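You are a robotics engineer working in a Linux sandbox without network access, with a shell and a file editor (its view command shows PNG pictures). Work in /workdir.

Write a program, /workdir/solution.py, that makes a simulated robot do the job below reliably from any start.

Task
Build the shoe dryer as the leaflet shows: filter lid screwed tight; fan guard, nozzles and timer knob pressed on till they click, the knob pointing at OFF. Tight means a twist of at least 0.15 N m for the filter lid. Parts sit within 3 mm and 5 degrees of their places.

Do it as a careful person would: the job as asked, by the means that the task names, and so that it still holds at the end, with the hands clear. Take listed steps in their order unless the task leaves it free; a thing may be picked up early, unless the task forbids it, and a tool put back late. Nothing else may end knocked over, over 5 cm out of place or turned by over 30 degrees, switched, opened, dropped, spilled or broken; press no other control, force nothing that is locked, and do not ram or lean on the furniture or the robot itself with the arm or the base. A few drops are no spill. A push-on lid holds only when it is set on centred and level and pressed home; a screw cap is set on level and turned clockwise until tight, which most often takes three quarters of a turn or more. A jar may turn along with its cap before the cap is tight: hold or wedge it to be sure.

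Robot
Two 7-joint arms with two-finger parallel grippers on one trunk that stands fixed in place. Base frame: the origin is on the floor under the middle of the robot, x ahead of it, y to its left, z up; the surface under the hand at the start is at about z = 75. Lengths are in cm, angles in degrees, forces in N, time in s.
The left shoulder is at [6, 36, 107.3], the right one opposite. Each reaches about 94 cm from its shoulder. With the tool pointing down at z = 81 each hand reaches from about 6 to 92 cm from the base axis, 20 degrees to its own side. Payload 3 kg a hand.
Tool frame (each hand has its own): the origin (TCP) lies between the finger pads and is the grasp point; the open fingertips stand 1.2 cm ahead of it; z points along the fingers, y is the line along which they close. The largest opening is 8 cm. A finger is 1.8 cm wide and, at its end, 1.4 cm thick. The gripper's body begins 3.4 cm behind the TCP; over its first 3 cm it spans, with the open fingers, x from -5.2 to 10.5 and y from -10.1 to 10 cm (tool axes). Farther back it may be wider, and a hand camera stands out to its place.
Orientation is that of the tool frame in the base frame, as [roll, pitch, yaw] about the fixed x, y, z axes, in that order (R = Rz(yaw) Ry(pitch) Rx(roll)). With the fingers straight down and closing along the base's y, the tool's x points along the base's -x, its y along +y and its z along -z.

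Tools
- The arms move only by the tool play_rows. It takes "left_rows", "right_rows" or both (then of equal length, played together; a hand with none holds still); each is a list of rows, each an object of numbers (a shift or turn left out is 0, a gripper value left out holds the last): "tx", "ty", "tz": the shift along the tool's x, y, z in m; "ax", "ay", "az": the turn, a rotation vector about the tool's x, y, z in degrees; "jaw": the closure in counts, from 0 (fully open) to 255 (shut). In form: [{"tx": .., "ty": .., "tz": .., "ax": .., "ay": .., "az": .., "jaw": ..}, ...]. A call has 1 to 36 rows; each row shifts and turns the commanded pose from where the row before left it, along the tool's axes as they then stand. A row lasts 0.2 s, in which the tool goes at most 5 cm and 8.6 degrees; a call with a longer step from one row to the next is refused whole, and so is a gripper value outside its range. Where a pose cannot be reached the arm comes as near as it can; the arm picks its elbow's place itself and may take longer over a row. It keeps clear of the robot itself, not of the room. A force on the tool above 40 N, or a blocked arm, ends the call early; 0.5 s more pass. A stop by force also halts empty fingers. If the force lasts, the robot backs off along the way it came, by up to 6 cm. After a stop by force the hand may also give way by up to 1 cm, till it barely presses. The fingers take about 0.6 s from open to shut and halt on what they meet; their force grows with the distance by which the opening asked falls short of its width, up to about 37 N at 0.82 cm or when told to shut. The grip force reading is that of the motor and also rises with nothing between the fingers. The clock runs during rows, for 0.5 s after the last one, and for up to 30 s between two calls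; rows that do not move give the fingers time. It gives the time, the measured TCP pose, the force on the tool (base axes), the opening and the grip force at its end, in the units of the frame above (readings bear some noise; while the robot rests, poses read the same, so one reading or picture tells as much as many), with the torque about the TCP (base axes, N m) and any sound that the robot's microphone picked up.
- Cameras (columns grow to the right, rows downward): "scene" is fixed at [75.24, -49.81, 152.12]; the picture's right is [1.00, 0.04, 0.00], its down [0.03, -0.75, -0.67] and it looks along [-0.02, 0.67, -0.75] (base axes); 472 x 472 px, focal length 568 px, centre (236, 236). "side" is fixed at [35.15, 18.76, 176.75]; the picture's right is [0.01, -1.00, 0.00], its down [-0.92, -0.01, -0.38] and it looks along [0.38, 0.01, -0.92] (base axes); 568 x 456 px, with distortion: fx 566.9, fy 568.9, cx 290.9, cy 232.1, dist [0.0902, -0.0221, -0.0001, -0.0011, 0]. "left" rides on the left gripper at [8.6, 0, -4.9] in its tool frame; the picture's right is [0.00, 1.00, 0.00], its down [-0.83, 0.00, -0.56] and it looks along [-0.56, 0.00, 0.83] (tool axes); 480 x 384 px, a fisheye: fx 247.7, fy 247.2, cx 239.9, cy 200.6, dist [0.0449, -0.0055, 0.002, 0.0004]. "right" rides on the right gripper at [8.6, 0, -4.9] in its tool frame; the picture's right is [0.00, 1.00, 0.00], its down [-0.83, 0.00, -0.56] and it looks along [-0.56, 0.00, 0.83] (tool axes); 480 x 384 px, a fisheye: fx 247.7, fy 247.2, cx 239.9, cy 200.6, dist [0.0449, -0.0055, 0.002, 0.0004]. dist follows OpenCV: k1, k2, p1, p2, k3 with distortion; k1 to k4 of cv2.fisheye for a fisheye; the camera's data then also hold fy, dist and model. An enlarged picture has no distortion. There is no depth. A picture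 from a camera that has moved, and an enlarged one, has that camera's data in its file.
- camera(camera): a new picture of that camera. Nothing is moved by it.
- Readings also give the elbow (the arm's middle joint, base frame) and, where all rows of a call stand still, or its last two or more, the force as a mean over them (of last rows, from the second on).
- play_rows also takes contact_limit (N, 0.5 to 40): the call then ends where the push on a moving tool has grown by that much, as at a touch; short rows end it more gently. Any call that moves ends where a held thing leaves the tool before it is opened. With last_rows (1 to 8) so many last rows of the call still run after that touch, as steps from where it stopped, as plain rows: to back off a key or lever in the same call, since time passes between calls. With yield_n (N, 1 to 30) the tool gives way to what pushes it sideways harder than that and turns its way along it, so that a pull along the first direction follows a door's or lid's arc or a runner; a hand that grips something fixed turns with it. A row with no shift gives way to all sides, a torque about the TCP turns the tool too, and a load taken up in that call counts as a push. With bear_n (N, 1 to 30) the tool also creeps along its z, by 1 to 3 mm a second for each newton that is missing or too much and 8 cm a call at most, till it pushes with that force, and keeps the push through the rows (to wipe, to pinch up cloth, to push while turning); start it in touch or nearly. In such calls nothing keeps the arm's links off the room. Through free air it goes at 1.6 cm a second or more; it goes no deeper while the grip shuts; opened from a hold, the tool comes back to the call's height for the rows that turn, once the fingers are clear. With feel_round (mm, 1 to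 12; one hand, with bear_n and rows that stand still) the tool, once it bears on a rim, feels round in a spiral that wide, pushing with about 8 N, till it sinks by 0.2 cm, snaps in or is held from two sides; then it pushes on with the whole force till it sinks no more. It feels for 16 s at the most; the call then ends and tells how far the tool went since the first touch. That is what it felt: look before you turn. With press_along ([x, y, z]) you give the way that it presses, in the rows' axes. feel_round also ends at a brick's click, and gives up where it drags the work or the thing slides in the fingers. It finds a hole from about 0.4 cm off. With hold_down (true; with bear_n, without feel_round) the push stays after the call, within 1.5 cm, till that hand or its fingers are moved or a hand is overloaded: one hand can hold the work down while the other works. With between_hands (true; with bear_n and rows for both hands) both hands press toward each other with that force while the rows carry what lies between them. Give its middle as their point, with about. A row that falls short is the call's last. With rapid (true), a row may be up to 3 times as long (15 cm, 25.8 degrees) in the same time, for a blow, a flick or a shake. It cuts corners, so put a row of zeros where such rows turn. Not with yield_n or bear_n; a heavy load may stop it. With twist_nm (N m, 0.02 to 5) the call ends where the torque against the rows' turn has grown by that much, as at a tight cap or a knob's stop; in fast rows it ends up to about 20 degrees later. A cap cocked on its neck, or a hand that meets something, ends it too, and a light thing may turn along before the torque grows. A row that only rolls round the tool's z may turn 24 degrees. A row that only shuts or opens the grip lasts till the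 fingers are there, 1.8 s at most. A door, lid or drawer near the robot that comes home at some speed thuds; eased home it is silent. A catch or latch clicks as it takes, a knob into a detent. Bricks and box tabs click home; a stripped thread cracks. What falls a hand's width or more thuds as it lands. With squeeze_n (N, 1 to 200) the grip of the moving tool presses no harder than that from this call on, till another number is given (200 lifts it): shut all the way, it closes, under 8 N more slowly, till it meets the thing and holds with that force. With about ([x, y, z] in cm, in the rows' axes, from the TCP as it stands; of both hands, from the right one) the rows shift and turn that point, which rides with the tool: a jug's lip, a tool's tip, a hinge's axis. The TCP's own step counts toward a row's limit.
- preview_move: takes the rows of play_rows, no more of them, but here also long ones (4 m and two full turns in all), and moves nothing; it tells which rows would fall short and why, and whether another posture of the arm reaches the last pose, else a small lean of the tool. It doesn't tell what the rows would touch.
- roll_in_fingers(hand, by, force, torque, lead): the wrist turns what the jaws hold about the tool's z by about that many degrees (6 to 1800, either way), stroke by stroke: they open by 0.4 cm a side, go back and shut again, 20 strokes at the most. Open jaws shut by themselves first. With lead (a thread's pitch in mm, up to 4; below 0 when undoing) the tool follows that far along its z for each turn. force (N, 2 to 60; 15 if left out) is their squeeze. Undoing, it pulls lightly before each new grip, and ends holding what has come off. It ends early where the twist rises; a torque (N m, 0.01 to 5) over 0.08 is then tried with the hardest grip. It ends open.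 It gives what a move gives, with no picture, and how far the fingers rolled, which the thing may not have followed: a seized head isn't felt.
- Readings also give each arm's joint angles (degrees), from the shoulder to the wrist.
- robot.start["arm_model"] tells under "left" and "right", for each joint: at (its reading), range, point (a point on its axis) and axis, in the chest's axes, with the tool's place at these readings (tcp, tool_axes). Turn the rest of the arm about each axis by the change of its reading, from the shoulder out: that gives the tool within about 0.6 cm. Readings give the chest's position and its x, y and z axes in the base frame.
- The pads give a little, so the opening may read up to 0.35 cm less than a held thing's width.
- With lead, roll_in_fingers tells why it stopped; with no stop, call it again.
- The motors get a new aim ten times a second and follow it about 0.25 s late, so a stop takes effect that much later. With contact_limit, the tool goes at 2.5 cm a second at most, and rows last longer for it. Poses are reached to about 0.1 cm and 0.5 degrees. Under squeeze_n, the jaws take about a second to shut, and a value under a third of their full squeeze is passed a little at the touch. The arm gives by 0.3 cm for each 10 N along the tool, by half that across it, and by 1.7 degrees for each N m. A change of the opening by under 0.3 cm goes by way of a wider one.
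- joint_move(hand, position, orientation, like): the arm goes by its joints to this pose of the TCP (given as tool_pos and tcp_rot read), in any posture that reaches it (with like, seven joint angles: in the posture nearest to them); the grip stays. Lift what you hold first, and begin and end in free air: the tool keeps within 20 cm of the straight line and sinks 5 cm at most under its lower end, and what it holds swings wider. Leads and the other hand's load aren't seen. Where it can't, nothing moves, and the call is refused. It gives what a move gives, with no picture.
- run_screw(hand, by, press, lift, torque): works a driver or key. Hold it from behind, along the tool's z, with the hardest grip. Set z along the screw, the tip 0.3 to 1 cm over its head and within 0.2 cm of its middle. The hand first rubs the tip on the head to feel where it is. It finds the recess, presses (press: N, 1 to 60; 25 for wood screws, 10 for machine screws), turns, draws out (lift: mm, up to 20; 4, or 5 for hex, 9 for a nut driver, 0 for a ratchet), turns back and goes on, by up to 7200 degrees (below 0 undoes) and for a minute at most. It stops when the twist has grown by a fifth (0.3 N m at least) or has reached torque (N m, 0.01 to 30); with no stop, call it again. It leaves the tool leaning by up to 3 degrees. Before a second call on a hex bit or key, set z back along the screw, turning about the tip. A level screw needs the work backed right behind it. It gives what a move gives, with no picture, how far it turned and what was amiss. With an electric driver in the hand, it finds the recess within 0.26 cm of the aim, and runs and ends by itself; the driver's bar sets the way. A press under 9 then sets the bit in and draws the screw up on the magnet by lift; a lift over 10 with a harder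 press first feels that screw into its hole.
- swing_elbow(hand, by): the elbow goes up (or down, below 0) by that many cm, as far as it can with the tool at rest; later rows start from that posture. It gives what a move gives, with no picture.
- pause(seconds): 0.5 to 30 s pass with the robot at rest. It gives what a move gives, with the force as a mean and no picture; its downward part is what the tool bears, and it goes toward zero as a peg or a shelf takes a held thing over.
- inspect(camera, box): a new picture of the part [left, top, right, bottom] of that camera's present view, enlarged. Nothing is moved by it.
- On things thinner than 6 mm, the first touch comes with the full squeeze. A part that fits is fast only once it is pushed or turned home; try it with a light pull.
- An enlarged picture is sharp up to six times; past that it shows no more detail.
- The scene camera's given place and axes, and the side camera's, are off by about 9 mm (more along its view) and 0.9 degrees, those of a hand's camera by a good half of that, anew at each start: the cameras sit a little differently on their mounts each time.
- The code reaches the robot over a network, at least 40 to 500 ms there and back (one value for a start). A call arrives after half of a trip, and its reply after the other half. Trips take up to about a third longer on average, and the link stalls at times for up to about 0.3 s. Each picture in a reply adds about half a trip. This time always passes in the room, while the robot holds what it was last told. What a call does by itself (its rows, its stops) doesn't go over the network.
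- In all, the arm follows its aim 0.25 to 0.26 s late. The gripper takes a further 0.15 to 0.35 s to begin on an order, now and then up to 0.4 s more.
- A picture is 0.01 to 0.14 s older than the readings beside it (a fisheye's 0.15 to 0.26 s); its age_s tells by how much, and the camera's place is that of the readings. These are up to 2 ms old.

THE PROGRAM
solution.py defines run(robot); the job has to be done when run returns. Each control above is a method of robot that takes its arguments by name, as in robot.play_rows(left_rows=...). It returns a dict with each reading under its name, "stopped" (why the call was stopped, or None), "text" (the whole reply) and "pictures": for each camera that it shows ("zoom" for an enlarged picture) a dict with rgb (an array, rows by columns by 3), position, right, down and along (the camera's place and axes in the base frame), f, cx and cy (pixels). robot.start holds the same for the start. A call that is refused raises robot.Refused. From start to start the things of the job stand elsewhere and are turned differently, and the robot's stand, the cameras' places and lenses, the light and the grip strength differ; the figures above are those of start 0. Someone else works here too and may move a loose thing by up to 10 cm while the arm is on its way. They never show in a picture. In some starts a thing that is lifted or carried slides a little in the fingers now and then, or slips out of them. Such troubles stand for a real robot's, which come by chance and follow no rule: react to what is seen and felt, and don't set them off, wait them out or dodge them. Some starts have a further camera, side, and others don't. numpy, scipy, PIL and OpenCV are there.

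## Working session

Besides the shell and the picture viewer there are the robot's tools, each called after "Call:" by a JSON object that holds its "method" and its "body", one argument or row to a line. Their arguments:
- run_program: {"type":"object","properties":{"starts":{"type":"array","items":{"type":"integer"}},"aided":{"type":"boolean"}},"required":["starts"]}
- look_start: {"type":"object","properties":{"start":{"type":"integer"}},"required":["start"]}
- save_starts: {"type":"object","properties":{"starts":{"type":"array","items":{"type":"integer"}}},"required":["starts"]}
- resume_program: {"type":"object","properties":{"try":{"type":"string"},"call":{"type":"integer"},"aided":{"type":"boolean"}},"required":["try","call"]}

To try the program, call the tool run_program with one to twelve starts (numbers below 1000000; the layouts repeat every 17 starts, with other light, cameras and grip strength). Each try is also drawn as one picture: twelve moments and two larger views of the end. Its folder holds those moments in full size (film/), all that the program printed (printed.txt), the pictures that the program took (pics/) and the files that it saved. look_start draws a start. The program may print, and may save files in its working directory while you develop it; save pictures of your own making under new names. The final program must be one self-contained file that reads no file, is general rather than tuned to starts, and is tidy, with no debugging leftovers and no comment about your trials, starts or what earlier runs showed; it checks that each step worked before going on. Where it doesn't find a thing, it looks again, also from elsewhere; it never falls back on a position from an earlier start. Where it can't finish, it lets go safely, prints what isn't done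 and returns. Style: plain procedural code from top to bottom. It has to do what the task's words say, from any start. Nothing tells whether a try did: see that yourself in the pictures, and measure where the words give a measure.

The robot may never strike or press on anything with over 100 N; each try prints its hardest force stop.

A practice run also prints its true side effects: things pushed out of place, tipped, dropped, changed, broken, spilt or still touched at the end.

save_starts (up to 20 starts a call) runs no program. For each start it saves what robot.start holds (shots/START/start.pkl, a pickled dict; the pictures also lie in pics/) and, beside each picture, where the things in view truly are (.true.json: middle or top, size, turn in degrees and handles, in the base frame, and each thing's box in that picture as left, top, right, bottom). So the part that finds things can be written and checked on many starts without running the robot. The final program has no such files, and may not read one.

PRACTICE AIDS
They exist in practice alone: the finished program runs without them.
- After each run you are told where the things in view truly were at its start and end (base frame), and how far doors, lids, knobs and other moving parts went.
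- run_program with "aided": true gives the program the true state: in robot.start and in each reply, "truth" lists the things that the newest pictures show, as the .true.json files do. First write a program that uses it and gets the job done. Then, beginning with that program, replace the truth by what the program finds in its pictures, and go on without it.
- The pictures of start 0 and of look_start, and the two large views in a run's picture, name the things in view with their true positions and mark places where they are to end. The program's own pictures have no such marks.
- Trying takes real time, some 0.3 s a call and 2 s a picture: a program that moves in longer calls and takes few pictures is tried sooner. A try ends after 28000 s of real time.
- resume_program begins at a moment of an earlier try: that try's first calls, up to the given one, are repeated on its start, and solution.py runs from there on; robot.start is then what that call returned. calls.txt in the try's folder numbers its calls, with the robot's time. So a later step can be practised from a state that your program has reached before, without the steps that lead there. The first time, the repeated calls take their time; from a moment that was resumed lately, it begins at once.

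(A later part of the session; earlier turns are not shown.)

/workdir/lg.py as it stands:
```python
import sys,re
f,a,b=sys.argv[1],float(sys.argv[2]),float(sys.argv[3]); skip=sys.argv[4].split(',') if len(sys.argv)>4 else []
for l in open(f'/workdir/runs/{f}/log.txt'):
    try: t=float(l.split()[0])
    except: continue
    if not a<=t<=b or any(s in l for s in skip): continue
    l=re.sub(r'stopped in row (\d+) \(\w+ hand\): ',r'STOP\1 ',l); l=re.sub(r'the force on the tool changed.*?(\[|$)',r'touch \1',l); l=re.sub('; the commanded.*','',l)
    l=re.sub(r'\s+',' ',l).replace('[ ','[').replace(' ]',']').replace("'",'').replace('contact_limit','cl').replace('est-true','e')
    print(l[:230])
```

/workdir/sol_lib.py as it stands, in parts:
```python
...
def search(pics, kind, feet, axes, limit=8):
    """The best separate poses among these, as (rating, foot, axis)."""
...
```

Call:
{"method": "run_program", "body": {
  "starts": [40,41,42,43,44,45,46,47,49,50,53,54],
  "aided": true
}}

```text
start 40: the program ran to its end; ended at 873 s after 565 calls; force stops 0; side effects: none; picture: runs/011_start40/film.png
truly, at the start (base frame, cm): dryer base middle [74.1, 20.4, 80.0], turned -103.0 degrees; air tube middle [83.9, 50.9, 83.0], turned -87.0 degrees; drip collar middle [76.1, 55.0, 76.3], turned -87.0 degrees; air tube middle [85.6, -10.9, 83.0], turned -95.0 degrees; drip collar middle [78.5, -5.7, 76.3], turned -95.0 degrees; air tube middle [83.5, 57.1, 83.0], turned -87.0 degrees; drip collar middle [76.7, 45.9, 76.3], turned -87.0 degrees; air tube middle [85.0, -17.1, 83.0], turned -95.0 degrees; drip collar middle [77.7, -14.9, 76.3], turned -95.0 degrees; fan wheel middle [61.8, 45.0, 76.2], turned -87.0 degrees; air filter middle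 [63.7, -4.4, 77.0], turned -95.0 degrees; nozzle middle [68.1, 54.6, 78.2], turned -87.0 degrees; nozzle middle [70.5, -5.0, 78.2], turned -95.0 degrees; nozzle middle [68.7, 45.4, 78.2], turned -87.0 degrees; nozzle middle [69.7, -14.1, 78.2], turned -95.0 degrees; fan guard middle [61.3, 54.2, 76.9], turned -87.0 degrees
truly, at the end (base frame, cm): dryer base middle [74.1, 20.4, 80.0], turned -103.0 degrees; air tube middle [82.5, 31.0, 88.1], turned -141.0 degrees; drip collar middle [82.4, 31.0, 83.9], turned -69.0 degrees; air tube middle [76.9, 7.3, 88.1], turned -5.0 degrees; drip collar middle [71.2, 33.6, 83.9], turned 25.0 degrees; air tube middle [71.2, 33.6, 88.1], turned -117.0 degrees; drip collar middle [65.6, 9.9, 83.9], turned -159.0 degrees; air tube middle [65.6, 9.9, 88.1], turned -71.0 degrees; drip collar middle [76.9, 7.3, 83.9], turned 42.0 degrees; fan wheel middle [79.1, 19.3, 82.0], turned -117.0 degrees; air filter middle [70.1, 25.4, 82.4], turned -65.0 degrees; nozzle middle [82.5, 31.0, 96.9], turned -159.0 degrees; nozzle middle [76.9, 7.3, 96.9], turned -65.0 degrees; nozzle middle [71.1, 33.6, 96.9], turned -80.0 degrees; nozzle middle [65.6, 9.9, 96.9], turned -107.0 degrees; fan guard middle [79.1, 19.3, 82.0], turned -81.0 degrees

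start 41: the program ran to its end; ended at 890 s after 514 calls; force stops 0; side effects: none; picture: runs/011_start41/film.png
truly, at the start (base frame, cm): dryer base middle [71.8, 21.8, 80.0], turned -86.0 degrees; air tube middle [82.9, 50.6, 83.0], turned -92.0 degrees; drip collar middle [75.5, 55.5, 76.3], turned -92.0 degrees; air tube middle [80.1, -8.6, 83.0], turned -88.0 degrees; drip collar middle [72.5, -4.3, 76.3], turned -88.0 degrees; air tube middle [83.1, 56.8, 83.0], turned -92.0 degrees; drip collar middle [75.2, 46.3, 76.3], turned -92.0 degrees; air tube middle [80.4, -14.8, 83.0], turned -88.0 degrees; drip collar middle [72.8, -13.5, 76.3], turned -88.0 degrees; fan wheel middle [60.3, 46.8, 76.2], turned -92.0 degrees; air filter middle [57.6, -4.9, 77.0], turned -88.0 degrees; nozzle middle [67.5, 55.8, 78.2], turned -92.0 degrees; nozzle middle [64.5, -4.6, 78.2], turned -88.0 degrees; nozzle middle [67.2, 46.6, 78.2], turned -92.0 degrees; nozzle middle [64.8, -13.8, 78.2], turned -88.0 degrees; fan guard middle [60.6, 56.0, 76.9], turned -92.0 degrees
truly, at the end (base frame, cm): dryer base middle [71.8, 21.9, 80.0], turned -86.0 degrees; air tube middle [78.5, 10.1, 88.1], turned -140.0 degrees; drip collar middle [76.7, 34.5, 83.9], turned 10.0 degrees; air tube middle [65.1, 33.6, 88.1], turned 170.0 degrees; drip collar middle [78.6, 10.2, 83.9], turned -82.0 degrees; air tube middle [76.7, 34.5, 88.1], turned -164.0 degrees; drip collar middle [65.1, 33.6, 83.9], turned 179.0 degrees; air tube middle [66.9, 9.2, 88.1], turned -100.0 degrees; drip collar middle [66.9, 9.2, 83.9], turned 37.0 degrees; fan wheel middle [77.0, 22.3, 82.0], turned -170.0 degrees; air filter middle [66.5, 25.4, 82.4], turned -106.0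 degrees; nozzle middle [66.9, 9.2, 96.9], turned 172.0 degrees; nozzle middle [78.5, 10.1, 96.9], turned -57.0 degrees; nozzle middle [65.1, 33.6, 96.9], turned -158.0 degrees; nozzle middle [76.6, 34.5, 96.9], turned -81.0 degrees; fan guard middle [77.0, 22.2, 82.0], turned -98.0 degrees

start 42: the program ran to its end; ended at 1160 s after 684 calls; force stops 0; side effects: none; picture: runs/011_start42/film.png
truly, at the start (base frame, cm): dryer base middle [77.5, 21.4, 80.0], turned -90.0 degrees; air tube middle [83.9, 48.7, 83.0], turned -89.0 degrees; drip collar middle [76.3, 53.2, 76.3], turned -89.0 degrees; air tube middle [87.2, -10.5, 83.0], turned -89.0 degrees; drip collar middle [79.6, -6.1, 76.3], turned -89.0 degrees; air tube middle [83.8, 54.9, 83.0], turned -89.0 degrees; drip collar middle [76.4, 44.0, 76.3], turned -89.0 degrees; air tube middle [87.3, -16.7, 83.0], turned -89.0 degrees; drip collar middle [79.8, -15.2, 76.3], turned -89.0 degrees; fan wheel middle [61.5, 43.8, 76.2], turned -89.0 degrees; air filter middle [64.7, -6.3, 77.0], turned -89.0 degrees; nozzle middle [68.3, 53.1, 78.2], turned -89.0 degrees; nozzle middle [71.6, -6.2, 78.2], turned -89.0 degrees; nozzle middle [68.4, 43.9, 78.2], turned -89.0 degrees; nozzle middle [71.8, -15.4, 78.2], turned -89.0 degrees; fan guard middle [61.4, 53.0, 76.9], turned -89.0 degrees
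truly, at the end (base frame, cm): dryer base middle [77.5, 21.4, 80.0], turned -90.0 degrees; air tube middle [83.3, 9.2, 88.1], turned -138.0 degrees; drip collar middle [83.2, 33.6, 83.9], turned 96.0 degrees; air tube middle [83.2, 33.6, 88.1], turned 145.0 degrees; drip collar middle [83.4, 9.2, 83.9], turned -149.0 degrees; air tube middle [71.7, 9.2, 88.1], turned -167.0 degrees; drip collar middle [71.6, 33.5, 83.9], turned 170.0 degrees; air tube middle [71.6, 33.6, 88.1], turned 85.0 degrees; drip collar middle [71.7, 9.1, 83.9], turned -35.0 degrees; fan wheel middle [82.6, 21.4, 82.0], turned -89.0 degrees; air filter middle [72.5, 25.3, 82.4], turned -107.0 degrees; nozzle middle [83.2, 33.6, 96.9], turned -155.0 degrees; nozzle middle [83.3, 9.2, 96.9], turned -58.0 degrees; nozzle middle [71.7, 9.2, 96.9], turned -97.0 degrees; nozzle middle [71.5, 33.6, 96.9], turned -74.0 degrees; fan guard middle [82.7, 21.4, 82.0], turned 120.0 degrees
Trying again, as the filter did not go home.

start 43: the program ran to its end; ended at 1115 s after 588 calls; force stops 0; side effects: none; picture: runs/011_start43/film.png
truly, at the start (base frame, cm): dryer base middle [74.7, 22.5, 80.0], turned -86.0 degrees; air tube middle [87.7, 52.2, 83.0], turned -88.0 degrees; drip collar middle [80.1, 56.6, 76.3], turned -88.0 degrees; air tube middle [81.2, -10.1, 83.0], turned -95.0 degrees; drip collar middle [74.1, -4.8, 76.3], turned -95.0 degrees; air tube middle [87.5, 58.4, 83.0], turned -88.0 degrees; drip collar middle [80.3, 47.4, 76.3], turned -88.0 degrees; air tube middle [80.6, -16.2, 83.0], turned -95.0 degrees; drip collar middle [73.3, -13.9, 76.3], turned -95.0 degrees; fan wheel middle [65.5, 47.0, 76.2], turned -88.0 degrees; air filter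 middle [59.3, -3.4, 77.0], turned -95.0 degrees; nozzle middle [72.1, 56.4, 78.2], turned -88.0 degrees; nozzle middle [66.2, -4.0, 78.2], turned -95.0 degrees; nozzle middle [72.4, 47.2, 78.2], turned -88.0 degrees; nozzle middle [65.3, -13.2, 78.2], turned -95.0 degrees; fan guard middle [65.2, 56.2, 76.9], turned -88.0 degrees
truly, at the end (base frame, cm): dryer base middle [74.7, 22.5, 80.0], turned -86.0 degrees; air tube middle [79.6, 35.1, 88.1], turned -131.0 degrees; drip collar middle [69.8, 9.9, 83.9], turned 62.0 degrees; air tube middle [81.4, 10.8, 88.1], turned -107.0 degrees; drip collar middle [81.4, 10.7, 83.9], turned -106.0 degrees; air tube middle [68.0, 34.3, 88.1], turned 92.0 degrees; drip collar middle [68.0, 34.3, 83.9], turned -178.0 degrees; air tube middle [69.8, 10.0, 88.1], turned -88.0 degrees; drip collar middle [79.6, 35.1, 83.9], turned 37.0 degrees; fan wheel middle [79.9, 22.9, 82.0], turned -167.0 degrees; air filter middle [69.4, 26.1, 82.4], turned -107.0 degrees; nozzle middle [69.7, 9.9, 96.9], turned 169.0 degrees; nozzle middle [79.6, 35.1, 96.9], turned -89.0 degrees; nozzle middle [68.0, 34.3, 96.9], turned -160.0 degrees; nozzle middle [81.3, 10.8, 96.9], turned -65.0 degrees; fan guard middle [79.9, 22.9, 82.0], turned -166.0 degrees
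Trying again, as the lid is no longer where it was.

start 44: the program ran to its end; ended at 911 s after 554 calls; force stops 0; side effects: none; picture: runs/011_start44/film.png
truly, at the start (base frame, cm): dryer base middle [64.8, 24.7, 80.0], turned -90.0 degrees; air tube middle [81.0, 54.0, 83.0], turned -97.0 degrees; drip collar middle [74.1, 59.5, 76.3], turned -97.0 degrees; air tube middle [86.6, -2.4, 83.0], turned -90.0 degrees; drip collar middle [79.1, 2.1, 76.3], turned -90.0 degrees; air tube middle [81.8, 60.1, 83.0], turned -97.0 degrees; drip collar middle [73.0, 50.4, 76.3], turned -97.0 degrees; air tube middle [86.7, -8.6, 83.0], turned -90.0 degrees; drip collar middle [79.2, -7.1, 76.3], turned -90.0 degrees; fan wheel middle [58.2, 52.3, 76.2], turned -97.0 degrees; air filter middle [64.2, 2.0, 77.0], turned -90.0 degrees; nozzle middle [66.2, 60.5, 78.2], turned -97.0 degrees; nozzle middle [71.1, 2.1, 78.2], turned -90.0 degrees; nozzle middle [65.0, 51.4, 78.2], turned -97.0 degrees; nozzle middle [71.2, -7.1, 78.2], turned -90.0 degrees; fan guard middle [59.4, 61.4, 76.9], turned -97.0 degrees
truly, at the end (base frame, cm): dryer base middle [64.8, 24.7, 80.0], turned -90.0 degrees; air tube middle [70.6, 12.5, 88.1], turned -157.0 degrees; drip collar middle [70.6, 12.5, 83.9], turned -109.0 degrees; air tube middle [59.0, 36.9, 88.1], turned 73.0 degrees; drip collar middle [59.0, 36.9, 83.9], turned 16.0 degrees; air tube middle [70.6, 36.9, 88.1], turned -152.0 degrees; drip collar middle [70.6, 36.9, 83.9], turned 113.0 degrees; air tube middle [59.0, 12.5, 88.1], turned -35.0 degrees; drip collar middle [59.0, 12.5, 83.9], turned 115.0 degrees; fan wheel middle [70.0, 24.7, 82.0], turned -163.0 degrees; air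 filter middle [59.9, 28.7, 82.4], turned -83.0 degrees; nozzle middle [70.6, 36.9, 96.9], turned -166.0 degrees; nozzle middle [70.6, 12.5, 96.9], turned -108.0 degrees; nozzle middle [58.9, 36.9, 96.9], turned -134.0 degrees; nozzle middle [59.0, 12.5, 96.9], turned -90.0 degrees; fan guard middle [70.0, 24.7, 82.0], turned 112.0 degrees
Trying again, as the nozzle is no longer where it was.

start 45: the program ran to its end; ended at 1052 s after 671 calls; force stops 0; side effects: none; picture: runs/011_start45/film.png
truly, at the start (base frame, cm): dryer base middle [78.8, 22.6, 80.0], turned -92.0 degrees; air tube middle [86.9, 51.7, 83.0], turned -93.0 degrees; drip collar middle [79.6, 56.7, 76.3], turned -93.0 degrees; air tube middle [83.2, -9.5, 83.0], turned -90.0 degrees; drip collar middle [75.7, -4.9, 76.3], turned -90.0 degrees; air tube middle [87.1, 57.9, 83.0], turned -93.0 degrees; drip collar middle [79.2, 47.5, 76.3], turned -93.0 degrees; air tube middle [83.2, -15.7, 83.0], turned -90.0 degrees; drip collar middle [75.7, -14.1, 76.3], turned -90.0 degrees; fan wheel middle [64.3, 48.1, 76.2], turned -93.0 degrees; air filter middle [60.8, -4.8, 77.0], turned -90.0 degrees; nozzle middle [71.6, 57.0, 78.2], turned -93.0 degrees; nozzle middle [67.7, -4.9, 78.2], turned -90.0 degrees; nozzle middle [71.2, 47.8, 78.2], turned -93.0 degrees; nozzle middle [67.7, -14.1, 78.2], turned -90.0 degrees; fan guard middle [64.7, 57.3, 76.9], turned -93.0 degrees
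truly, at the end (base frame, cm): dryer base middle [78.7, 22.6, 80.0], turned -92.0 degrees; air tube middle [84.2, 10.3, 88.1], turned -134.0 degrees; drip collar middle [73.3, 35.0, 83.9], turned 15.0 degrees; air tube middle [73.3, 35.0, 88.1], turned -174.0 degrees; drip collar middle [84.2, 10.2, 83.9], turned -114.0 degrees; air tube middle [84.9, 34.6, 88.1], turned -165.0 degrees; drip collar middle [72.6, 10.6, 83.9], turned 27.0 degrees; air tube middle [72.6, 10.6, 88.1], turned -84.0 degrees; drip collar middle [84.9, 34.6, 83.9], turned -25.0 degrees; fan wheel middle [84.0, 22.5, 82.0], turned -91.0 degrees; air filter middle [73.8, 26.7, 82.4], turned -78.0 degrees; nozzle middle [73.3, 35.0, 96.9], turned -177.0 degrees; nozzle middle [84.9, 34.7, 96.9], turned -32.0 degrees; nozzle middle [72.5, 10.6, 96.9], turned -164.0 degrees; nozzle middle [84.2, 10.3, 96.9], turned -66.0 degrees; fan guard middle [83.9, 22.5, 82.0], turned -165.0 degrees
Trying again, as the wheel slipped out.
Trying again, as the knob slipped out.
Trying again, as no way to reach the knob.
Trying again, as no way to reach the knob.
Trying again, as no way to reach the knob.
Trying again, as no way to reach the knob.
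Trying again, as no way to reach the knob.
Trying again, as no way to reach the knob.
Trying again, as the nozzle is no longer where it was.

start 46: the program ran to its end; ended at 1006 s after 586 calls; force stops 0; side effects: none; picture: runs/011_start46/film.png
truly, at the start (base frame, cm): dryer base middle [77.1, 21.7, 80.0], turned -97.0 degrees; air tube middle [88.1, 51.0, 83.0], turned -95.0 degrees; drip collar middle [81.0, 56.3, 76.3], turned -95.0 degrees; air tube middle [82.3, -11.3, 83.0], turned -92.0 degrees; drip collar middle [75.0, -6.4, 76.3], turned -92.0 degrees; air tube middle [88.6, 57.2, 83.0], turned -95.0 degrees; drip collar middle [80.2, 47.1, 76.3], turned -95.0 degrees; air tube middle [82.0, -17.5, 83.0], turned -92.0 degrees; drip collar middle [74.6, -15.6, 76.3], turned -92.0 degrees; fan wheel middle [65.4, 48.4, 76.2], turned -95.0 degrees; air filter middle [60.1, -5.7, 77.0], turned -92.0 degrees; nozzle middle [73.0, 56.9, 78.2], turned -95.0 degrees; nozzle middle [67.0, -6.0, 78.2], turned -92.0 degrees; nozzle middle [72.2, 47.8, 78.2], turned -95.0 degrees; nozzle middle [66.6, -15.2, 78.2], turned -92.0 degrees; fan guard middle [66.1, 57.5, 76.9], turned -95.0 degrees
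truly, at the end (base frame, cm): dryer base middle [77.0, 21.7, 80.0], turned -97.0 degrees; air tube middle [84.3, 33.1, 88.1], turned -100.0 degrees; drip collar middle [72.8, 34.6, 83.9], turned 25.0 degrees; air tube middle [81.4, 8.9, 88.1], turned -177.0 degrees; drip collar middle [81.3, 9.0, 83.9], turned -146.0 degrees; air tube middle [72.8, 34.5, 88.1], turned -17.0 degrees; drip collar middle [84.3, 33.1, 83.9], turned -113.0 degrees; air tube middle [69.8, 10.3, 88.1], turned -93.0 degrees; drip collar middle [69.8, 10.3, 83.9], turned 100.0 degrees; fan wheel middle [82.2, 21.1, 82.0], turned -107.0 degrees; air filter middle [72.6, 26.3, 82.4], turned -98.0 degrees; nozzle middle [72.7, 34.5, 96.9], turned -179.0 degrees; nozzle middle [84.3, 33.1, 96.9], turned -92.0 degrees; nozzle middle [69.8, 10.3, 96.9], turned -161.0 degrees; nozzle middle [81.3, 8.9, 96.9], turned -68.0 degrees; fan guard middle [82.2, 21.1, 82.0], turned 133.0 degrees
Trying again, as the base seems to have moved.

start 47: the program ran to its end; ended at 1368 s after 850 calls; force stops 0; side effects: none; picture: runs/011_start47/film.png
truly, at the start (base frame, cm): dryer base middle [69.9, 23.1, 80.0], turned -93.0 degrees; air tube middle [80.3, 52.4, 83.0], turned -92.0 degrees; drip collar middle [73.0, 57.3, 76.3], turned -92.0 degrees; air tube middle [80.4, -5.4, 83.0], turned -85.0 degrees; drip collar middle [72.5, -1.5, 76.3], turned -85.0 degrees; air tube middle [80.5, 58.6, 83.0], turned -92.0 degrees; drip collar middle [72.6, 48.1, 76.3], turned -92.0 degrees; air tube middle [81.0, -11.6, 83.0], turned -85.0 degrees; drip collar middle [73.4, -10.7, 76.3], turned -85.0 degrees; fan wheel middle [57.7, 48.8, 76.2], turned -92.0 degrees; air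 filter middle [57.7, -2.9, 77.0], turned -85.0 degrees; nozzle middle [65.0, 57.7, 78.2], turned -92.0 degrees; nozzle middle [64.5, -2.3, 78.2], turned -85.0 degrees; nozzle middle [64.6, 48.5, 78.2], turned -92.0 degrees; nozzle middle [65.4, -11.4, 78.2], turned -85.0 degrees; fan guard middle [58.1, 57.9, 76.9], turned -92.0 degrees
truly, at the end (base frame, cm): dryer base middle [69.7, 23.2, 80.0], turned -93.0 degrees; air tube middle [74.8, 10.7, 88.1], turned -158.0 degrees; drip collar middle [64.6, 35.6, 83.9], turned 16.0 degrees; air tube middle [64.6, 35.7, 88.1], turned -145.0 degrees; drip collar middle [74.9, 10.7, 83.9], turned 78.0 degrees; air tube middle [76.2, 35.0, 88.1], turned -170.0 degrees; drip collar middle [63.3, 11.3, 83.9], turned 88.0 degrees; air tube middle [63.2, 11.3, 88.1], turned -164.0 degrees; drip collar middle [76.2, 35.0, 83.9], turned -176.0 degrees; fan wheel middle [74.9, 22.9, 82.0], turned -117.0 degrees; air filter middle [65.0, 27.5, 82.4], turned -121.0 degrees; nozzle middle [45.0, 41.9, 77.7], turned 4.0 degrees; nozzle middle [74.8, 10.7, 96.9], turned -85.0 degrees; nozzle middle [76.1, 35.0, 96.9], turned -140.0 degrees; nozzle middle [63.1, 11.2, 97.0], turned -113.0 degrees; fan guard middle [74.9, 22.9, 82.0], turned -165.0 degrees
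Trying again, as the fingers did not close on the lid.
Trying again, as the base seems to have moved.
Trying again, as the base seems to have moved.
Trying again, as the base seems to have moved.
Trying again, as the base seems to have moved.
Trying again, as no nozzle is in sight.
Trying again, as no nozzle is in sight.
Trying again, as no nozzle is in sight.
Trying again, as no nozzle is in sight.
Trying again, as no nozzle is in sight.
Trying again, as no nozzle is in sight.
Trying again, as no nozzle is in sight.

start 49: the program ran to its end; ended at 960 s after 603 calls; force stops 0; side effects: none; picture: runs/011_start49/film.png
truly, at the start (base frame, cm): dryer base middle [74.3, 22.1, 80.0], turned -79.0 degrees; air tube middle [85.4, 53.2, 83.0], turned -87.0 degrees; drip collar middle [77.7, 57.4, 76.3], turned -87.0 degrees; air tube middle [82.0, -7.1, 83.0], turned -86.0 degrees; drip collar middle [74.2, -3.0, 76.3], turned -86.0 degrees; air tube middle [85.2, 59.4, 83.0], turned -87.0 degrees; drip collar middle [78.2, 48.3, 76.3], turned -87.0 degrees; air tube middle [82.4, -13.2, 83.0], turned -86.0 degrees; drip collar middle [74.8, -12.1, 76.3], turned -86.0 degrees; fan wheel middle [63.3, 47.6, 76.2], turned -87.0 degrees; air filter middle [59.3, -3.9, 77.0], turned -86.0 degrees; nozzle middle [69.8, 57.1, 78.2], turned -87.0 degrees; nozzle middle [66.2, -3.5, 78.2], turned -86.0 degrees; nozzle middle [70.2, 47.9, 78.2], turned -87.0 degrees; nozzle middle [66.8, -12.7, 78.2], turned -86.0 degrees; fan guard middle [62.9, 56.8, 76.9], turned -87.0 degrees
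truly, at the end (base frame, cm): dryer base middle [74.2, 22.1, 80.0], turned -79.0 degrees; air tube middle [82.3, 11.3, 88.1], turned -147.0 degrees; drip collar middle [66.2, 33.0, 83.9], turned -18.0 degrees; air tube middle [77.6, 35.2, 88.1], turned -147.0 degrees; drip collar middle [70.9, 9.0, 83.9], turned 39.0 degrees; air tube middle [66.2, 33.0, 88.1], turned 93.0 degrees; drip collar middle [77.6, 35.2, 83.9], turned -66.0 degrees; air tube middle [70.9, 9.1, 88.1], turned -75.0 degrees; drip collar middle [82.3, 11.3, 83.9], turned -38.0 degrees; fan wheel middle [79.3, 23.1, 82.0], turned -153.0 degrees; air filter middle [68.6, 25.1, 82.4], turned -87.0 degrees; nozzle middle [70.9, 9.0, 96.9], turned 165.0 degrees; nozzle middle [77.5, 35.2, 96.9], turned -56.0 degrees; nozzle middle [66.1, 32.9, 96.9], turned -160.0 degrees; nozzle middle [82.3, 11.3, 96.9], turned -50.0 degrees; fan guard middle [79.3, 23.1, 82.0], turned -172.0 degrees
Trying again, as the collar slipped out.
Trying again, as the base seems to have moved.

start 50: the program ran to its end; ended at 856 s after 512 calls; force stops 0; side effects: none; picture: runs/011_start50/film.png
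truly, at the start (base frame, cm): dryer base middle [70.0, 22.4, 80.0], turned -96.0 degrees; air tube middle [84.5, 51.7, 83.0], turned -94.0 degrees; drip collar middle [77.3, 56.8, 76.3], turned -94.0 degrees; air tube middle [79.1, -10.3, 83.0], turned -95.0 degrees; drip collar middle [72.0, -5.1, 76.3], turned -95.0 degrees; air tube middle [84.9, 57.9, 83.0], turned -94.0 degrees; drip collar middle [76.7, 47.6, 76.3], turned -94.0 degrees; air tube middle [78.5, -16.5, 83.0], turned -95.0 degrees; drip collar middle [71.2, -14.2, 76.3], turned -95.0 degrees; fan wheel middle [61.8, 48.6, 76.2], turned -94.0 degrees; air filter middle [57.2, -3.7, 77.0], turned -95.0 degrees; nozzle middle [69.3, 57.3, 78.2], turned -94.0 degrees; nozzle middle [64.0, -4.3, 78.2], turned -95.0 degrees; nozzle middle [68.7, 48.2, 78.2], turned -94.0 degrees; nozzle middle [63.2, -13.5, 78.2], turned -95.0 degrees; fan guard middle [62.5, 57.8, 76.9], turned -94.0 degrees
truly, at the end (base frame, cm): dryer base middle [70.0, 22.4, 80.0], turned -96.0 degrees; air tube middle [77.1, 33.9, 88.1], turned -130.0 degrees; drip collar middle [65.6, 35.1, 83.9], turned 10.0 degrees; air tube middle [74.5, 9.7, 88.1], turned -12.0 degrees; drip collar middle [74.5, 9.6, 83.9], turned 85.0 degrees; air tube middle [65.5, 35.2, 88.1], turned -112.0 degrees; drip collar middle [63.0, 10.8, 83.9], turned 80.0 degrees; air tube middle [63.0, 10.9, 88.1], turned -102.0 degrees; drip collar middle [77.1, 34.0, 83.9], turned 61.0 degrees; fan wheel middle [75.2, 21.9, 82.0], turned -155.0 degrees; air filter middle [65.5, 26.9, 82.4], turned -77.0 degrees; nozzle middle [62.9, 10.9, 96.9], turned 26.0 degrees; nozzle middle [74.5, 9.7, 96.9], turned -95.0 degrees; nozzle middle [65.5, 35.1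, 96.9], turned -154.0 degrees; nozzle middle [77.0, 33.9, 96.9], turned -53.0 degrees; fan guard middle [75.2, 21.9, 82.0], turned -178.0 degrees

start 53: the program ran to its end; ended at 922 s after 497 calls; force stops 0; side effects: none; picture: runs/011_start53/film.png
truly, at the start (base frame, cm): dryer base middle [72.2, 27.0, 80.0], turned -97.0 degrees; air tube middle [81.9, 57.2, 83.0], turned -85.0 degrees; drip collar middle [74.0, 61.2, 76.3], turned -85.0 degrees; air tube middle [84.7, -2.3, 83.0], turned -86.0 degrees; drip collar middle [76.8, 1.7, 76.3], turned -86.0 degrees; air tube middle [81.3, 63.4, 83.0], turned -85.0 degrees; drip collar middle [74.8, 52.0, 76.3], turned -85.0 degrees; air tube middle [85.1, -8.5, 83.0], turned -86.0 degrees; drip collar middle [77.5, -7.5, 76.3], turned -86.0 degrees; fan wheel middle [59.9, 50.8, 76.2], turned -85.0 degrees; air filter middle [62.0, 0.6, 77.0], turned -86.0 degrees; nozzle middle [66.0, 60.5, 78.2], turned -85.0 degrees; nozzle middle [68.9, 1.1, 78.2], turned -86.0 degrees; nozzle middle [66.8, 51.3, 78.2], turned -85.0 degrees; nozzle middle [69.5, -8.1, 78.2], turned -86.0 degrees; fan guard middle [59.1, 59.9, 76.9], turned -85.0 degrees
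truly, at the end (base frame, cm): dryer base middle [72.1, 27.0, 80.0], turned -97.0 degrees; air tube middle [76.4, 14.2, 88.1], turned -151.0 degrees; drip collar middle [64.9, 15.7, 83.9], turned 5.0 degrees; air tube middle [67.9, 39.8, 88.1], turned -163.0 degrees; drip collar middle [76.4, 14.2, 83.9], turned 125.0 degrees; air tube middle [79.4, 38.5, 88.1], turned -157.0 degrees; drip collar middle [67.9, 39.9, 83.9], turned -176.0 degrees; air tube middle [64.9, 15.6, 88.1], turned -62.0 degrees; drip collar middle [79.4, 38.4, 83.9], turned -44.0 degrees; fan wheel middle [77.3, 26.4, 82.0], turned -109.0 degrees; air filter middle [67.7, 31.7, 82.4], turned -73.0 degrees; nozzle middle [67.8, 39.8, 96.9], turned -151.0 degrees; nozzle middle [76.4, 14.2, 96.9], turned -74.0 degrees; nozzle middle [64.9, 15.6, 96.9], turned -162.0 degrees; nozzle middle [79.4, 38.5, 96.9], turned -62.0 degrees; fan guard middle [77.3, 26.4, 82.0], turned -67.0 degrees

start 54: the program ran to its end; ended at 1084 s after 670 calls; force stops 0; side effects: none; picture: runs/011_start54/film.png
truly, at the start (base frame, cm): dryer base middle [70.0, 21.7, 80.0], turned -88.0 degrees; air tube middle [82.4, 52.1, 83.0], turned -92.0 degrees; drip collar middle [75.1, 57.0, 76.3], turned -92.0 degrees; air tube middle [79.3, -6.8, 83.0], turned -83.0 degrees; drip collar middle [71.3, -3.2, 76.3], turned -83.0 degrees; air tube middle [82.6, 58.3, 83.0], turned -92.0 degrees; drip collar middle [74.7, 47.8, 76.3], turned -92.0 degrees; air tube middle [80.0, -13.0, 83.0], turned -83.0 degrees; drip collar middle [72.4, -12.3, 76.3], turned -83.0 degrees; fan wheel middle [59.8, 48.3, 76.2], turned -92.0 degrees; air filter middle [56.5, -4.9, 77.0], turned -83.0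 degrees; nozzle middle [67.1, 57.3, 78.2], turned -92.0 degrees; nozzle middle [63.3, -4.1, 78.2], turned -83.0 degrees; nozzle middle [66.7, 48.1, 78.2], turned -92.0 degrees; nozzle middle [64.4, -13.2, 78.2], turned -83.0 degrees; fan guard middle [60.2, 57.5, 76.9], turned -92.0 degrees
truly, at the end (base frame, cm): dryer base middle [69.9, 21.7, 80.0], turned -87.0 degrees; air tube middle [76.3, 9.8, 88.1], turned -158.0 degrees; drip collar middle [64.7, 9.3, 83.9], turned -3.0 degrees; air tube middle [63.6, 33.6, 88.1], turned -143.0 degrees; drip collar middle [71.3, -3.2, 76.3], turned -83.0 degrees; air tube middle [75.2, 34.2, 88.1], turned -171.0 degrees; drip collar middle [75.2, 34.2, 83.9], turned -30.0 degrees; air tube middle [64.7, 9.2, 88.1], turned -101.0 degrees; drip collar middle [76.3, 9.8, 83.9], turned 167.0 degrees; fan wheel middle [75.2, 21.9, 82.0], turned -158.0 degrees; air filter middle [64.8, 25.5, 82.4], turned -113.0 degrees; nozzle middle [64.6, 9.2, 96.9], turned 160.0 degrees; nozzle middle [75.2, 34.2, 96.9], turned -71.0 degrees; nozzle middle [63.6, 33.6, 96.9], turned -147.0 degrees; nozzle middle [76.2, 9.8, 96.9], turned -77.0 degrees; fan guard middle [75.1, 21.9, 82.0], turned 118.0 degrees
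Trying again, as the collar slipped out.
Trying again, as no collar is in sight.
Trying again, as no collar is in sight.
Trying again, as no collar is in sight.
Trying again, as no collar is in sight.
Trying again, as no collar is in sight.
Trying again, as no collar is in sight.
Trying again, as no collar is in sight.
```

```bash
cd /workdir; for s in 42 43 44 45 46 47 49 54; do echo == $s; grep "MISHAP\|SKIP" runs/011_start$s/log.txt | cut -c1-110 | uniq -f2 | head -12; grep TILTED runs/011_start$s/log.txt | grep -v "\[\]" | cut -c1-200 | uniq -f2 | head -4; done; echo; for s in 40 41 42 43 44 45 46 47 49 50 53 54; do echo -n "$s: "; grep " hold " runs/011_start$s/log.txt | python3 -c "
import sys,re
for l in sys.stdin:
    m=re.search(r'#(\d+) +hold (\w+) changed \[(.*?)\] turned ([\d.]+) share ([\d.]+)',l); v=[float(x) for x in m[3].split()]
    if max(map(abs,v))>0.3 or float(m[4])>0 or float(m[5])<0.6: print('#'+m[1],m[2],v,m[4],m[5],end=' | ')
print()"; done
```

```text
== 42
 176.7 #114 MISHAP the filter did not go home
== 43
 259.4 #155 MISHAP the lid is no longer where it was
== 44
 757.7 #449 MISHAP the nozzle is no longer where it was
== 45
  74.8 #48 MISHAP the wheel slipped out
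 384.4 #219 MISHAP the knob slipped out
 409.0 #237 MISHAP no way to reach the knob
 533.4 #327 MISHAP the knob could not be fitted
 533.4 #327 SKIP knob the knob could not be fitted
 897.1 #565 MISHAP the nozzle is no longer where it was
== 46
 586.3 #325 MISHAP the base seems to have moved
== 47
 199.1 #130 MISHAP the fingers did not close on the lid
 506.3 #283 MISHAP the base seems to have moved
1214.5 #741 MISHAP no nozzle is in sight
1359.8 #846 MISHAP the nozzle could not be fitted
1359.8 #846 SKIP nozzle the nozzle could not be fitted
1167.2 #708   TILTED [('nozzle', [53.6, -6.0, 78.0], 12)]
== 49
 549.4 #324 MISHAP the collar slipped out
 722.1 #437 MISHAP the base seems to have moved
== 54
 618.1 #359 MISHAP the collar slipped out
 774.6 #457 MISHAP no collar is in sight
 919.5 #563 MISHAP the collar could not be fitted
 919.5 #563 SKIP collar the collar could not be fitted

40: 
41: 
42: #101 filter [-0.0, 0.0, 1.42] 0.0 0.84 | #121 filter [-0.0, -0.0, 0.45] 0.0 0.99 | #303 knob [0.53, -0.0, 0.91] 0.0 0.75 | #643 nozzle [-0.37, 0.0, 0.47] 0.0 0.87 | 
43: 
44: 
45: #192 lid [0.4, -0.0, -0.06] 0.0 0.94 | 
46: 
47: #615 nozzle [-0.0, 0.0, 0.34] 0.0 0.78 | #721 nozzle [-0.38, -0.0, 0.12] 13.1 0.73 | 
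49: 
50: #476 nozzle [-0.09, -0.0, 0.4] 0.0 0.70 | 
53: #480 nozzle [0.0, 0.0, 0.1] 0.0 0.57 | 
54: 
```

```bash
cd /workdir; python3 lg.py 011_start45 340 412 travelled,arrow | cut -c1-200| tail -22; grep FOUND runs/011_start45/log.txt | sed -n 3p | cut -c1-500; echo; python3 lg.py 011_start47 1085 1215 travelled | cut -c1-210; echo; python3 lg.py 011_start54 596 645 travelled | cut -c1-210
```

```text
 357.4 #202 play l 1 {} [73.85 26.76 85.16] [-180. 0.2 16.6] F [0.2 -0.6 0.2] open 6.96 
 361.8 #203 let go [73.45 27.01 83.73] clicked False 
 361.8 #204 play l 1 {} [73.76 26.76 85.05] [-179.6 0. 142.3] F [-0.1 0.7 -0.9] open 6.07 
 365.6 #207 fit lid [73.85 26.74 83.92] moved [-0.04 0.01 -0.] turned 0.0 share 0.85 
 365.6 #207 PLAN knob left at [83.3 -2.94 75.5] spin -39 tilt 30 roll 9 open 4.3 cost 5.8/8.4 to (-5.0, -4.5) [73.63 18.23 80.65] 
 373.7 #212 fit knob [83.28 -2.97 75.5] moved [-0.02 -0.04 -0.] turned 0.0 share 0.74 
 379.4 #216 steered calls 3 err [-0. -0.02 0.12] 
 379.4 #217 play l 1 {squeeze_n: 200} [83.13 -2.94 77.88] [170.2 29.9 138.] F [0.5 1.5 0.1] open 2.9 
 383.2 #219 play l 2 {} [82.98 -3.09 90.95] [169.9 30. 137.9] F [-0.2 0. 0.1] open 1.92 [heard: thud] 
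 384.4 #219 MISHAP the knob slipped out 
 384.4 #220 play l 16 {cl: 15} [83.08 -3.1 91.02] [169.7 30.1 137.8] F [0.1 -0.4 0.5] open 0.0 STOP2 the held thing left the tool 
 409.0 #237 FOUND base [78.76 22.58 -1.77] leaflet [96.61 13.12 2.] wall 64.9 [no 71.2 47.8 75.5, no 67.7 -4.9 75.5, no 71.6 57.1 75.5, no 67.7 -14.1 75.5, co 79.2 47.5 75.5, co 75.8 -4.9 75.5, co 79.
 409.0 #237 TILTED [] 
 409.0 #237 MISHAP no way to reach the knob 
 409.0 #237 FOUND base [78.76 22.58 -1.77] leaflet [96.61 13.12  2.  ] wall 64.9 ['no 71.2 47.8 75.5', 'no 67.7 -4.9 75.5', 'no 71.6 57.1 75.5', 'no 67.7 -14.1 75.5', 'co 79.2 47.5 75.5', 'co 75.8 -4.9 75.5', 'co 79.6 56.7 75.5', 'co 75.8 -14.1 75.5', 'tu 83.2 -9.5 75.5', 'tu 83.2 -15.8 75.5', 'tu 86.9 51.7 75.5', 'tu 87.2 57.9 75.5', 'kn 89.5 0.0 75.0']

1085.4 #657 play l 4 {bear_n: 28, yield_n: 3} [76.41 35.14 97.32] [179.9 0.6 162.4] F [-3.1 -1.3 26.] open 3.71 [heard: snap] 
1086.9 #657 home [0.17 0.05 -0.04] 
1086.9 #657 let go [76.47 35.13 94.16] clicked True 
1086.9 #658 play l 1 {} [76.47 35.18 97.4] [180. 0.6 162.4] F [0.5 -0.6 -0.3] open 5.11 
1091.9 #661 fit nozzle [76.21 35.04 94.18] moved [-0.08 -0.04 -0.02] turned 0.0 share 0.96 e [0.11 0.04 -0.03] tilt est 0.0 true 2 
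1091.9 #661 PLAN nozzle right at [65.44 -11.34 75.5] spin 42 tilt 0 roll 0 open 5.2 cost 0.0/0.0 to (-5.8, -12.2) [63.57 11.24 94.2] 
1105.5 #669 fit nozzle [65.41 -11.35 75.5] moved [-0.03 -0.01 0.] turned 0.0 share 0.86 e [0.01 0.05 -0.01] tilt est 0.0 true 0 
1110.6 #671 steered calls 2 err [0.03 0.06 0.03] 
1110.6 #672 play r 1 {squeeze_n: 200} [65.43 -11.29 78.71] [180. 0. -138.1] F [0.1 0.3 0.] open 3.73 
1119.5 #677 hold nozzle changed [0. 0. 0.02] turned 0.0 share 0.88 e [0.03 -0.02 -0.06] tilt est 0.2 true 0 
1119.5 #677 MISHAP the base seems to have moved 
1132.0 #683 hold nozzle changed [-0. 0. -0.04] turned 0.0 share 0.97 e [0.06 0.03 0.03] tilt est 0.3 true 0 
1132.0 #683 place [54.05 -5.97 78.19] spin 30 cost 0.2 goal [54. -6. 75.] 
1136.3 #685 steered calls 2 err [0.14 -0.02 0.79] 
1136.3 #686 play r 5 {cl: 2.5} [54.28 -6.08 78.71] [-179.9 0. -150.2] F [0.5 0.4 -0.3] open 3.73 STOP3 touch 
1137.5 #686 let go [54.24 -6.11 75.52] clicked True 
1137.5 #687 play r 1 {} [54.2 -6. 78.7] [-179.9 0.1 -150.2] F [-0.6 -0.9 0.9] open 5.12 
1141.7 #690 fit nozzle [54.03 -5.98 75.5] moved [-0.2 0.13 -0.] turned 0.0 share 0.46 e [0.43 0.02 0.19] tilt est 0.0 true 12 
1152.9 #698 swin r 0 {by: 15, elbow: [-2.92, -38.95, 138.51]} [44.07 -35.73 108.29] [-179.9 -0.1 179.8] F [-0.2 -0.2 -0.4] open 7.97 
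1167.2 #708 FOUND base [69.93 23.16 -2.67] leaflet [91.52 13.68 -4.] wall 65.2 [no 54.0 -6.1 75.5] 
1167.2 #708 TILTED [(nozzle, [53.6, -6.0, 78.0], 12)] 
1167.2 #708 PLAN nozzle left at [54. -6.06 75.5] spin -24 tilt 0 roll 0 open 5.2 cost 0.0/0.0 to (-5.8, -12.2) [63.57 11.24 94.2] 
1175.1 #713 fit nozzle [53.91 -6.05 75.5] moved [-0.1 0. -0.] turned 0.0 share 0.48 e [0.31 -0.05 0.19] tilt est 0.0 true 12 
1180.2 #715 steered calls 2 err [0.06 0.05 -0.05] 
1180.2 #716 play l 1 {squeeze_n: 200} [53.96 -6.01 78.65] [179.7 0. 156.1] F [-1. 0.1 -0.6] open 3.75 
1188.8 #721 hold nozzle changed [-0.38 -0. 0.12] turned 13.1 share 0.73 e [0.12 -0.11 -0.12] tilt est 13.3 true 12 
1188.8 #721 place [63.87 10.97 97.47] spin -42 cost 0.7 goal [63.57 11.24 94.2] 
1193.0 #723 steered calls 2 err [-0. 0.03 0.64] 
1193.0 #724 play l 5 {cl: 4} [63.86 10.97 98.87] [180. -12.9 137.8] F [-0.2 -0.2 1.8] open 3.75 STOP3 touch 
1194.3 #725 play l 4 {bear_n: 5, yield_n: 2} [63.84 10.95 98.83] [-179.9 -12.8 137.8] F [-0.5 -1. 5.8] open 3.75 
1202.5 #732 steered calls 6 err [0.04 0.02 0.18] 
1202.5 #733 play l 4 {cl: 4} [63.72 11.08 98.9] [-180. -12.9 138.3] F [-0.5 0.4 0.6] open 3.75 STOP2 touch 
1203.7 #734 play l 4 {bear_n: 5, yield_n: 2} [63.7 11.08 98.41] [-180. -12.9 138.3] F [1.1 -0.3 -0.2] open 3.75 
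1205.2 #734 engaged [-0.17 0.1 0.94] 
1205.2 #735 play l 3 {cl: 4} [63.76 11.05 98.02] [-180. -12.9 138.3] F [-0.2 -0.4 -0.4] open 3.75 STOP3 touch 
1206.5 #736 play l 4 {bear_n: 8, yield_n: 3} [63.81 11.03 97.81] [-180. -12.8 138.3] F [-0.3 -0.7 6.5] open 3.75 
1208.0 #737 play l 4 {bear_n: 28, yield_n: 3} [63.91 10.8 97.38] [-179.9 -12.4 138.3] F [-1.4 -0.3 26.8] open 3.75 [heard: snap] 
1209.5 #737 home [0.06 -0.2 -0.09] 
1209.5 #737 let go [63.63 11.04 94.11] clicked True 
1209.5 #738 play l 1 {} [63.93 10.75 97.43] [-179.7 -12.4 138.2] F [0.3 0. 0.1] open 5.15 
1214.5 #741 fit nozzle [63.18 11.19 94.1] moved [-0.39 -0.05 -0.1] turned 0.0 share 0.82 e [0.08 -0.01 -0.21] tilt est 0.0 true 5 
1214.5 #741 MISHAP no nozzle is in sight 

 599.6 #350 fit tube [63.62 33.61 80.54] moved [-0.02 -0.05 -0.06] turned 0.0 share 0.82 e [0.02 -0.09 -0.06] tilt est 0.0 true 0 
 599.6 #350 PLAN collar left at [72.44 -12.34 75.5] spin 150 tilt -18 roll 0 open 6.9 cost 1.1/1.3 to (5.8, -12.2) [76.24 9.76 92.6] 
 608.9 #355 fit collar [72.39 -12.35 75.5] moved [-0.05 -0.02 -0.] turned 0.0 share 0.87 e [-0.01 -0.05 0.02] tilt est 0.0 true 0 
 614.1 #357 steered calls 2 err [0.05 -0.04 -0.04] 
 614.1 #358 play l 1 {squeeze_n: 200} [72.36 -12.32 77.07] [-179.8 -18.1 -30.2] F [0.2 -0.2 -0.1] open 5.53 
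 618.1 #359 MISHAP the collar slipped out 
 618.1 #360 play l 16 {cl: 15} [72.39 -12.33 84.07] [-179.8 -18.1 -30.2] F [0.9 -0.7 0.6] open 0.04 STOP2 the held thing left the tool 
```

```bash
cd /workdir; for s in 40 41 42 43 44 45 46 47 49 50 53 54; do python3 - $s <<'E'
import sys,re
L=open(f'/workdir/runs/011_start{sys.argv[1]}/log.txt').read().split('\n'); out=[]; arrows=[]
for i,l in enumerate(L):
    if 'let go' in l:
        f=[x for x in L[i+1:i+4] if ' fit ' in x]
        if f:
            m=re.search(r'fit (\w+) .*moved \[(.*?)\].*share ([\d.]+)(.*true (\d+))?',f[0]); v=[float(x) for x in m[2].split()]
            out.append(f"{m[1][:2]}{m[5] or ''}"+(f"({(v[0]**2+v[1]**2)**.5:.2f})" if (v[0]**2+v[1]**2)**.5>.15 else '')+(f"s{m[3]}" if float(m[3])<.6 else ''))
            if m[1]=='knob': out[-1]+='['+[x for x in L[i+1:i+6] if 'arrow' in x][0].split('arrow')[1].replace(' match ','/').strip()+']'
    if 'fingers rolled' in l: out.append(re.search(r'rolled: ([-\d]+)',l)[1])
print(sys.argv[1],' '.join(out))
E
done; python3 lg.py 011_start42 140 180 travelled | cut -c1-200;  python3 lg.py 011_start47 186 200 travelled | cut -c1-200;  python3 lg.py 011_start54 618 660 travelled | cut -c1-300
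```

```text
40 wh0 gu0 fi0(0.39)s0.49 1052 li tu0 co0 kn(0.21)[2.0/0.96] tu0 tu0 tu0 tu0 co0s0.31 co0s0.35 co0s0.30 co0 co0s0.40 no1 no1 no1 no1
41 wh0 gu0 fi0 li(0.60)s0.50 1062 li kn(0.19)[3.6/0.96] tu0 tu0 tu0 tu0 co0s0.28 co0s0.38 co0(0.19)s0.32 co0s0.34 no1 no1 no2 no1
42 wh0 gu0 fi0 fi0 li 1052 li tu0 co0 kn(0.21)[-0.5/0.97] tu0 tu0 tu0 tu0 tu0 co0s0.32 co0s0.35 co0s0.30 no0(0.25) co0s0.27 no1 no1 no1 no3
43 wh0 gu0 fi0 1052 li tu0 kn(0.16)[-1.1/0.97] tu0 tu0 tu0 tu0 co0s0.31 co0s0.31 co0s0.30 co0s0.36 no1 no1 no1 no1
44 wh0 gu0 fi0s0.47 1062 li kn(0.16)[-110.0/0.98] kn[-0.0/0.97] tu0 tu0 tu0 tu0 co0s0.30 co0s0.27 co0s0.32 no0(0.16) co0s0.35 no1 no1 no1 no1
45 wh0 gu0 fi0 li 1051 li tu0 tu0 tu0 tu0 co0s0.29 co0s0.28 co0s0.32 co0s0.33 no1 no1 no1 no1
46 wh0s0.53 gu0 fi0s0.50 li 1058 li tu0 kn[-0.0/0.96] tu0 tu0 tu0 tu0 tu0 co0s0.48 co0s0.28 co0(0.16)s0.33 co0s0.38 no1 no1 no2 no1
47 wh0 gu0 fi0 1061 li kn(0.29)[9.7/0.96] tu0(0.24) tu0 tu0 tu0(0.23) tu0 co0 co0(0.26)s0.37 co0s0.26 co0(0.16)s0.34 no0(0.17) co0s0.29 no0(0.36) no1(0.30) no2 no12(0.24)s0.46 no5(0.39)
49 wh0 gu0 fi0 1062 li tu0 kn(0.20)[-1.2/0.97] tu0 tu0 tu0 tu0(0.16) co0s0.30 co0s0.35 co0s0.31 co0 co0s0.37 no1 no2 no2(0.15) no1
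50 wh0s0.50 gu0 fi0s0.56 1062 li tu0 kn(0.17)[-1.0/0.96] tu0 tu0 tu0 tu0 co0s0.33 co0s0.32 co0(0.21)s0.36 no0(0.33) co0s0.31 no1 no1 no2 no1
53 wh0 gu0 fi0 1059 li kn(0.19)[-1.0/0.97] tu0 tu0 tu0 tu0(0.18) co0(0.19)s0.34 co0s0.46 co0s0.34 co0s0.32 no1 no1 no1 no1
54 wh0 gu0 fi0s0.38 li(0.65)s0.51 1051 li kn[6.6/0.96] tu0 tu0 tu0 tu0 co0s0.28 co0s0.47 co0s0.29 no1 no1 no1 no1
 142.4 #91 fit filter [64.69 -6.36 75.5] moved [-0.14 0.01 -0.] turned 0.0 share 0.98 e [-0.01 -0.06 -0.] tilt est 0.0 true 0 
 147.4 #93 steered calls 2 err [-0. -0.01 -0.12] 
 147.4 #94 play l 1 {squeeze_n: 200} [64.7 -6.33 77.64] [179.8 0. 161.9] F [0.2 -0.1 0.3] open 4.17 
 158.2 #101 hold filter changed [-0. 0. 1.42] turned 0.0 share 0.84 e [-0.05 0.01 0.53] tilt est 0.3 true 0 
 158.2 #101 place [72.43 25.32 84.46] spin -24 cost 0.0 goal [72.44 25.33 80.9] 
 165.0 #107 steered calls 6 err [0.02 0.04 0.23] 
 165.0 #108 play l 10 {cl: 4} [72.52 25.37 84.93] [179.8 -0.1 156.1] F [-0.2 -0.4 0.1] open 4.08 STOP10 touch 
 167.8 #109 play l 4 {bear_n: 5, yield_n: 2} [72.53 25.36 84.93] [179.8 -0.1 156.1] F [-2.4 0.9 4.5] open 4.08 
 169.3 #109 engaged [0.1 0.05 0.47] 
 169.3 #110 play l 4 {bear_n: 6, yield_n: 3} [72.53 25.36 84.93] [179.8 -0.1 156.1] F [-2.7 1. 5.3] open 4.08 
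 170.8 #111 play l 4 {bear_n: 6, yield_n: 3} [72.53 25.36 84.93] [179.8 -0.1 156.1] F [-2.6 0.6 6.3] open 4.08 
 172.2 #112 play l 4 {bear_n: 6, yield_n: 3} [72.53 25.36 84.93] [179.8 -0.1 156.1] F [-3.1 0.9 5.3] open 4.08 
 173.7 #113 play l 4 {bear_n: 10, yield_n: 3} [72.53 25.36 84.93] [179.8 0. 156.1] F [-1.9 -0.5 8.5] open 4.08 
 175.2 #114 play l 4 {bear_n: 13, yield_n: 3} [72.52 25.36 84.92] [179.8 0.1 156.1] F [-1.4 0.3 11.4] open 4.08 
 176.7 #114 MISHAP the filter did not go home 
 190.2 #125 fit lid [58.53 -12.04 75.5] moved [0.05 0.02 0.] turned 0.0 share 0.98 
 196.0 #128 steered calls 3 err [-0.01 -0.07 0.1] 
 196.0 #129 play l 1 {squeeze_n: 200} [58.51 -12.11 77.03] [179.8 0.2 -131.9] F [0.7 -0.8 0.4] open 0.02 
 197.6 #130 play l 1 {} [58.51 -12.11 77.03] [179.8 0.2 -131.9] F [1. -0.6 0.5] open 6.05 
 199.1 #130 MISHAP the fingers did not close on the lid 
 618.1 #359 MISHAP the collar slipped out 
 618.1 #360 play l 16 {cl: 15} [72.39 -12.33 84.07] [-179.8 -18.1 -30.2] F [0.9 -0.7 0.6] open 0.04 STOP2 the held thing left the tool 
 646.5 #378 FOUND base [69.94 21.71 2.37] leaflet [93.95 32.23 -12.] wall 65.2 [no 64.4 -13.2 75.5, no 63.4 -4.1 75.5, no 67.1 57.3 75.5, no 66.7 48.1 75.5, co 75.2 57.1 75.5, co 72.4 -12.4 75.5, co 74.7 47.9 75.5] 
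 646.5 #378 TILTED [] 
 646.5 #378 PLAN collar right at [72.44 -12.39 75.5] spin -18 tilt -18 roll 0 open 6.9 cost 0.4/1.3 to (5.8, -12.2) [76.24 9.76 92.6] 
 652.9 #382 fit collar [72.44 -12.4 75.5] moved [0. -0.01 0.] turned 0.0 share 0.93 e [0.04 -0. 0.03] tilt est 0.0 true 0 
 657.7 #384 steered calls 2 err [0.04 -0. 0.05] 
 657.7 #385 play r 1 {squeeze_n: 200} [72.53 -12.36 77.3] [-180. -17.8 162.1] F [-0.4 0.5 -0.2] open 5.53 
```

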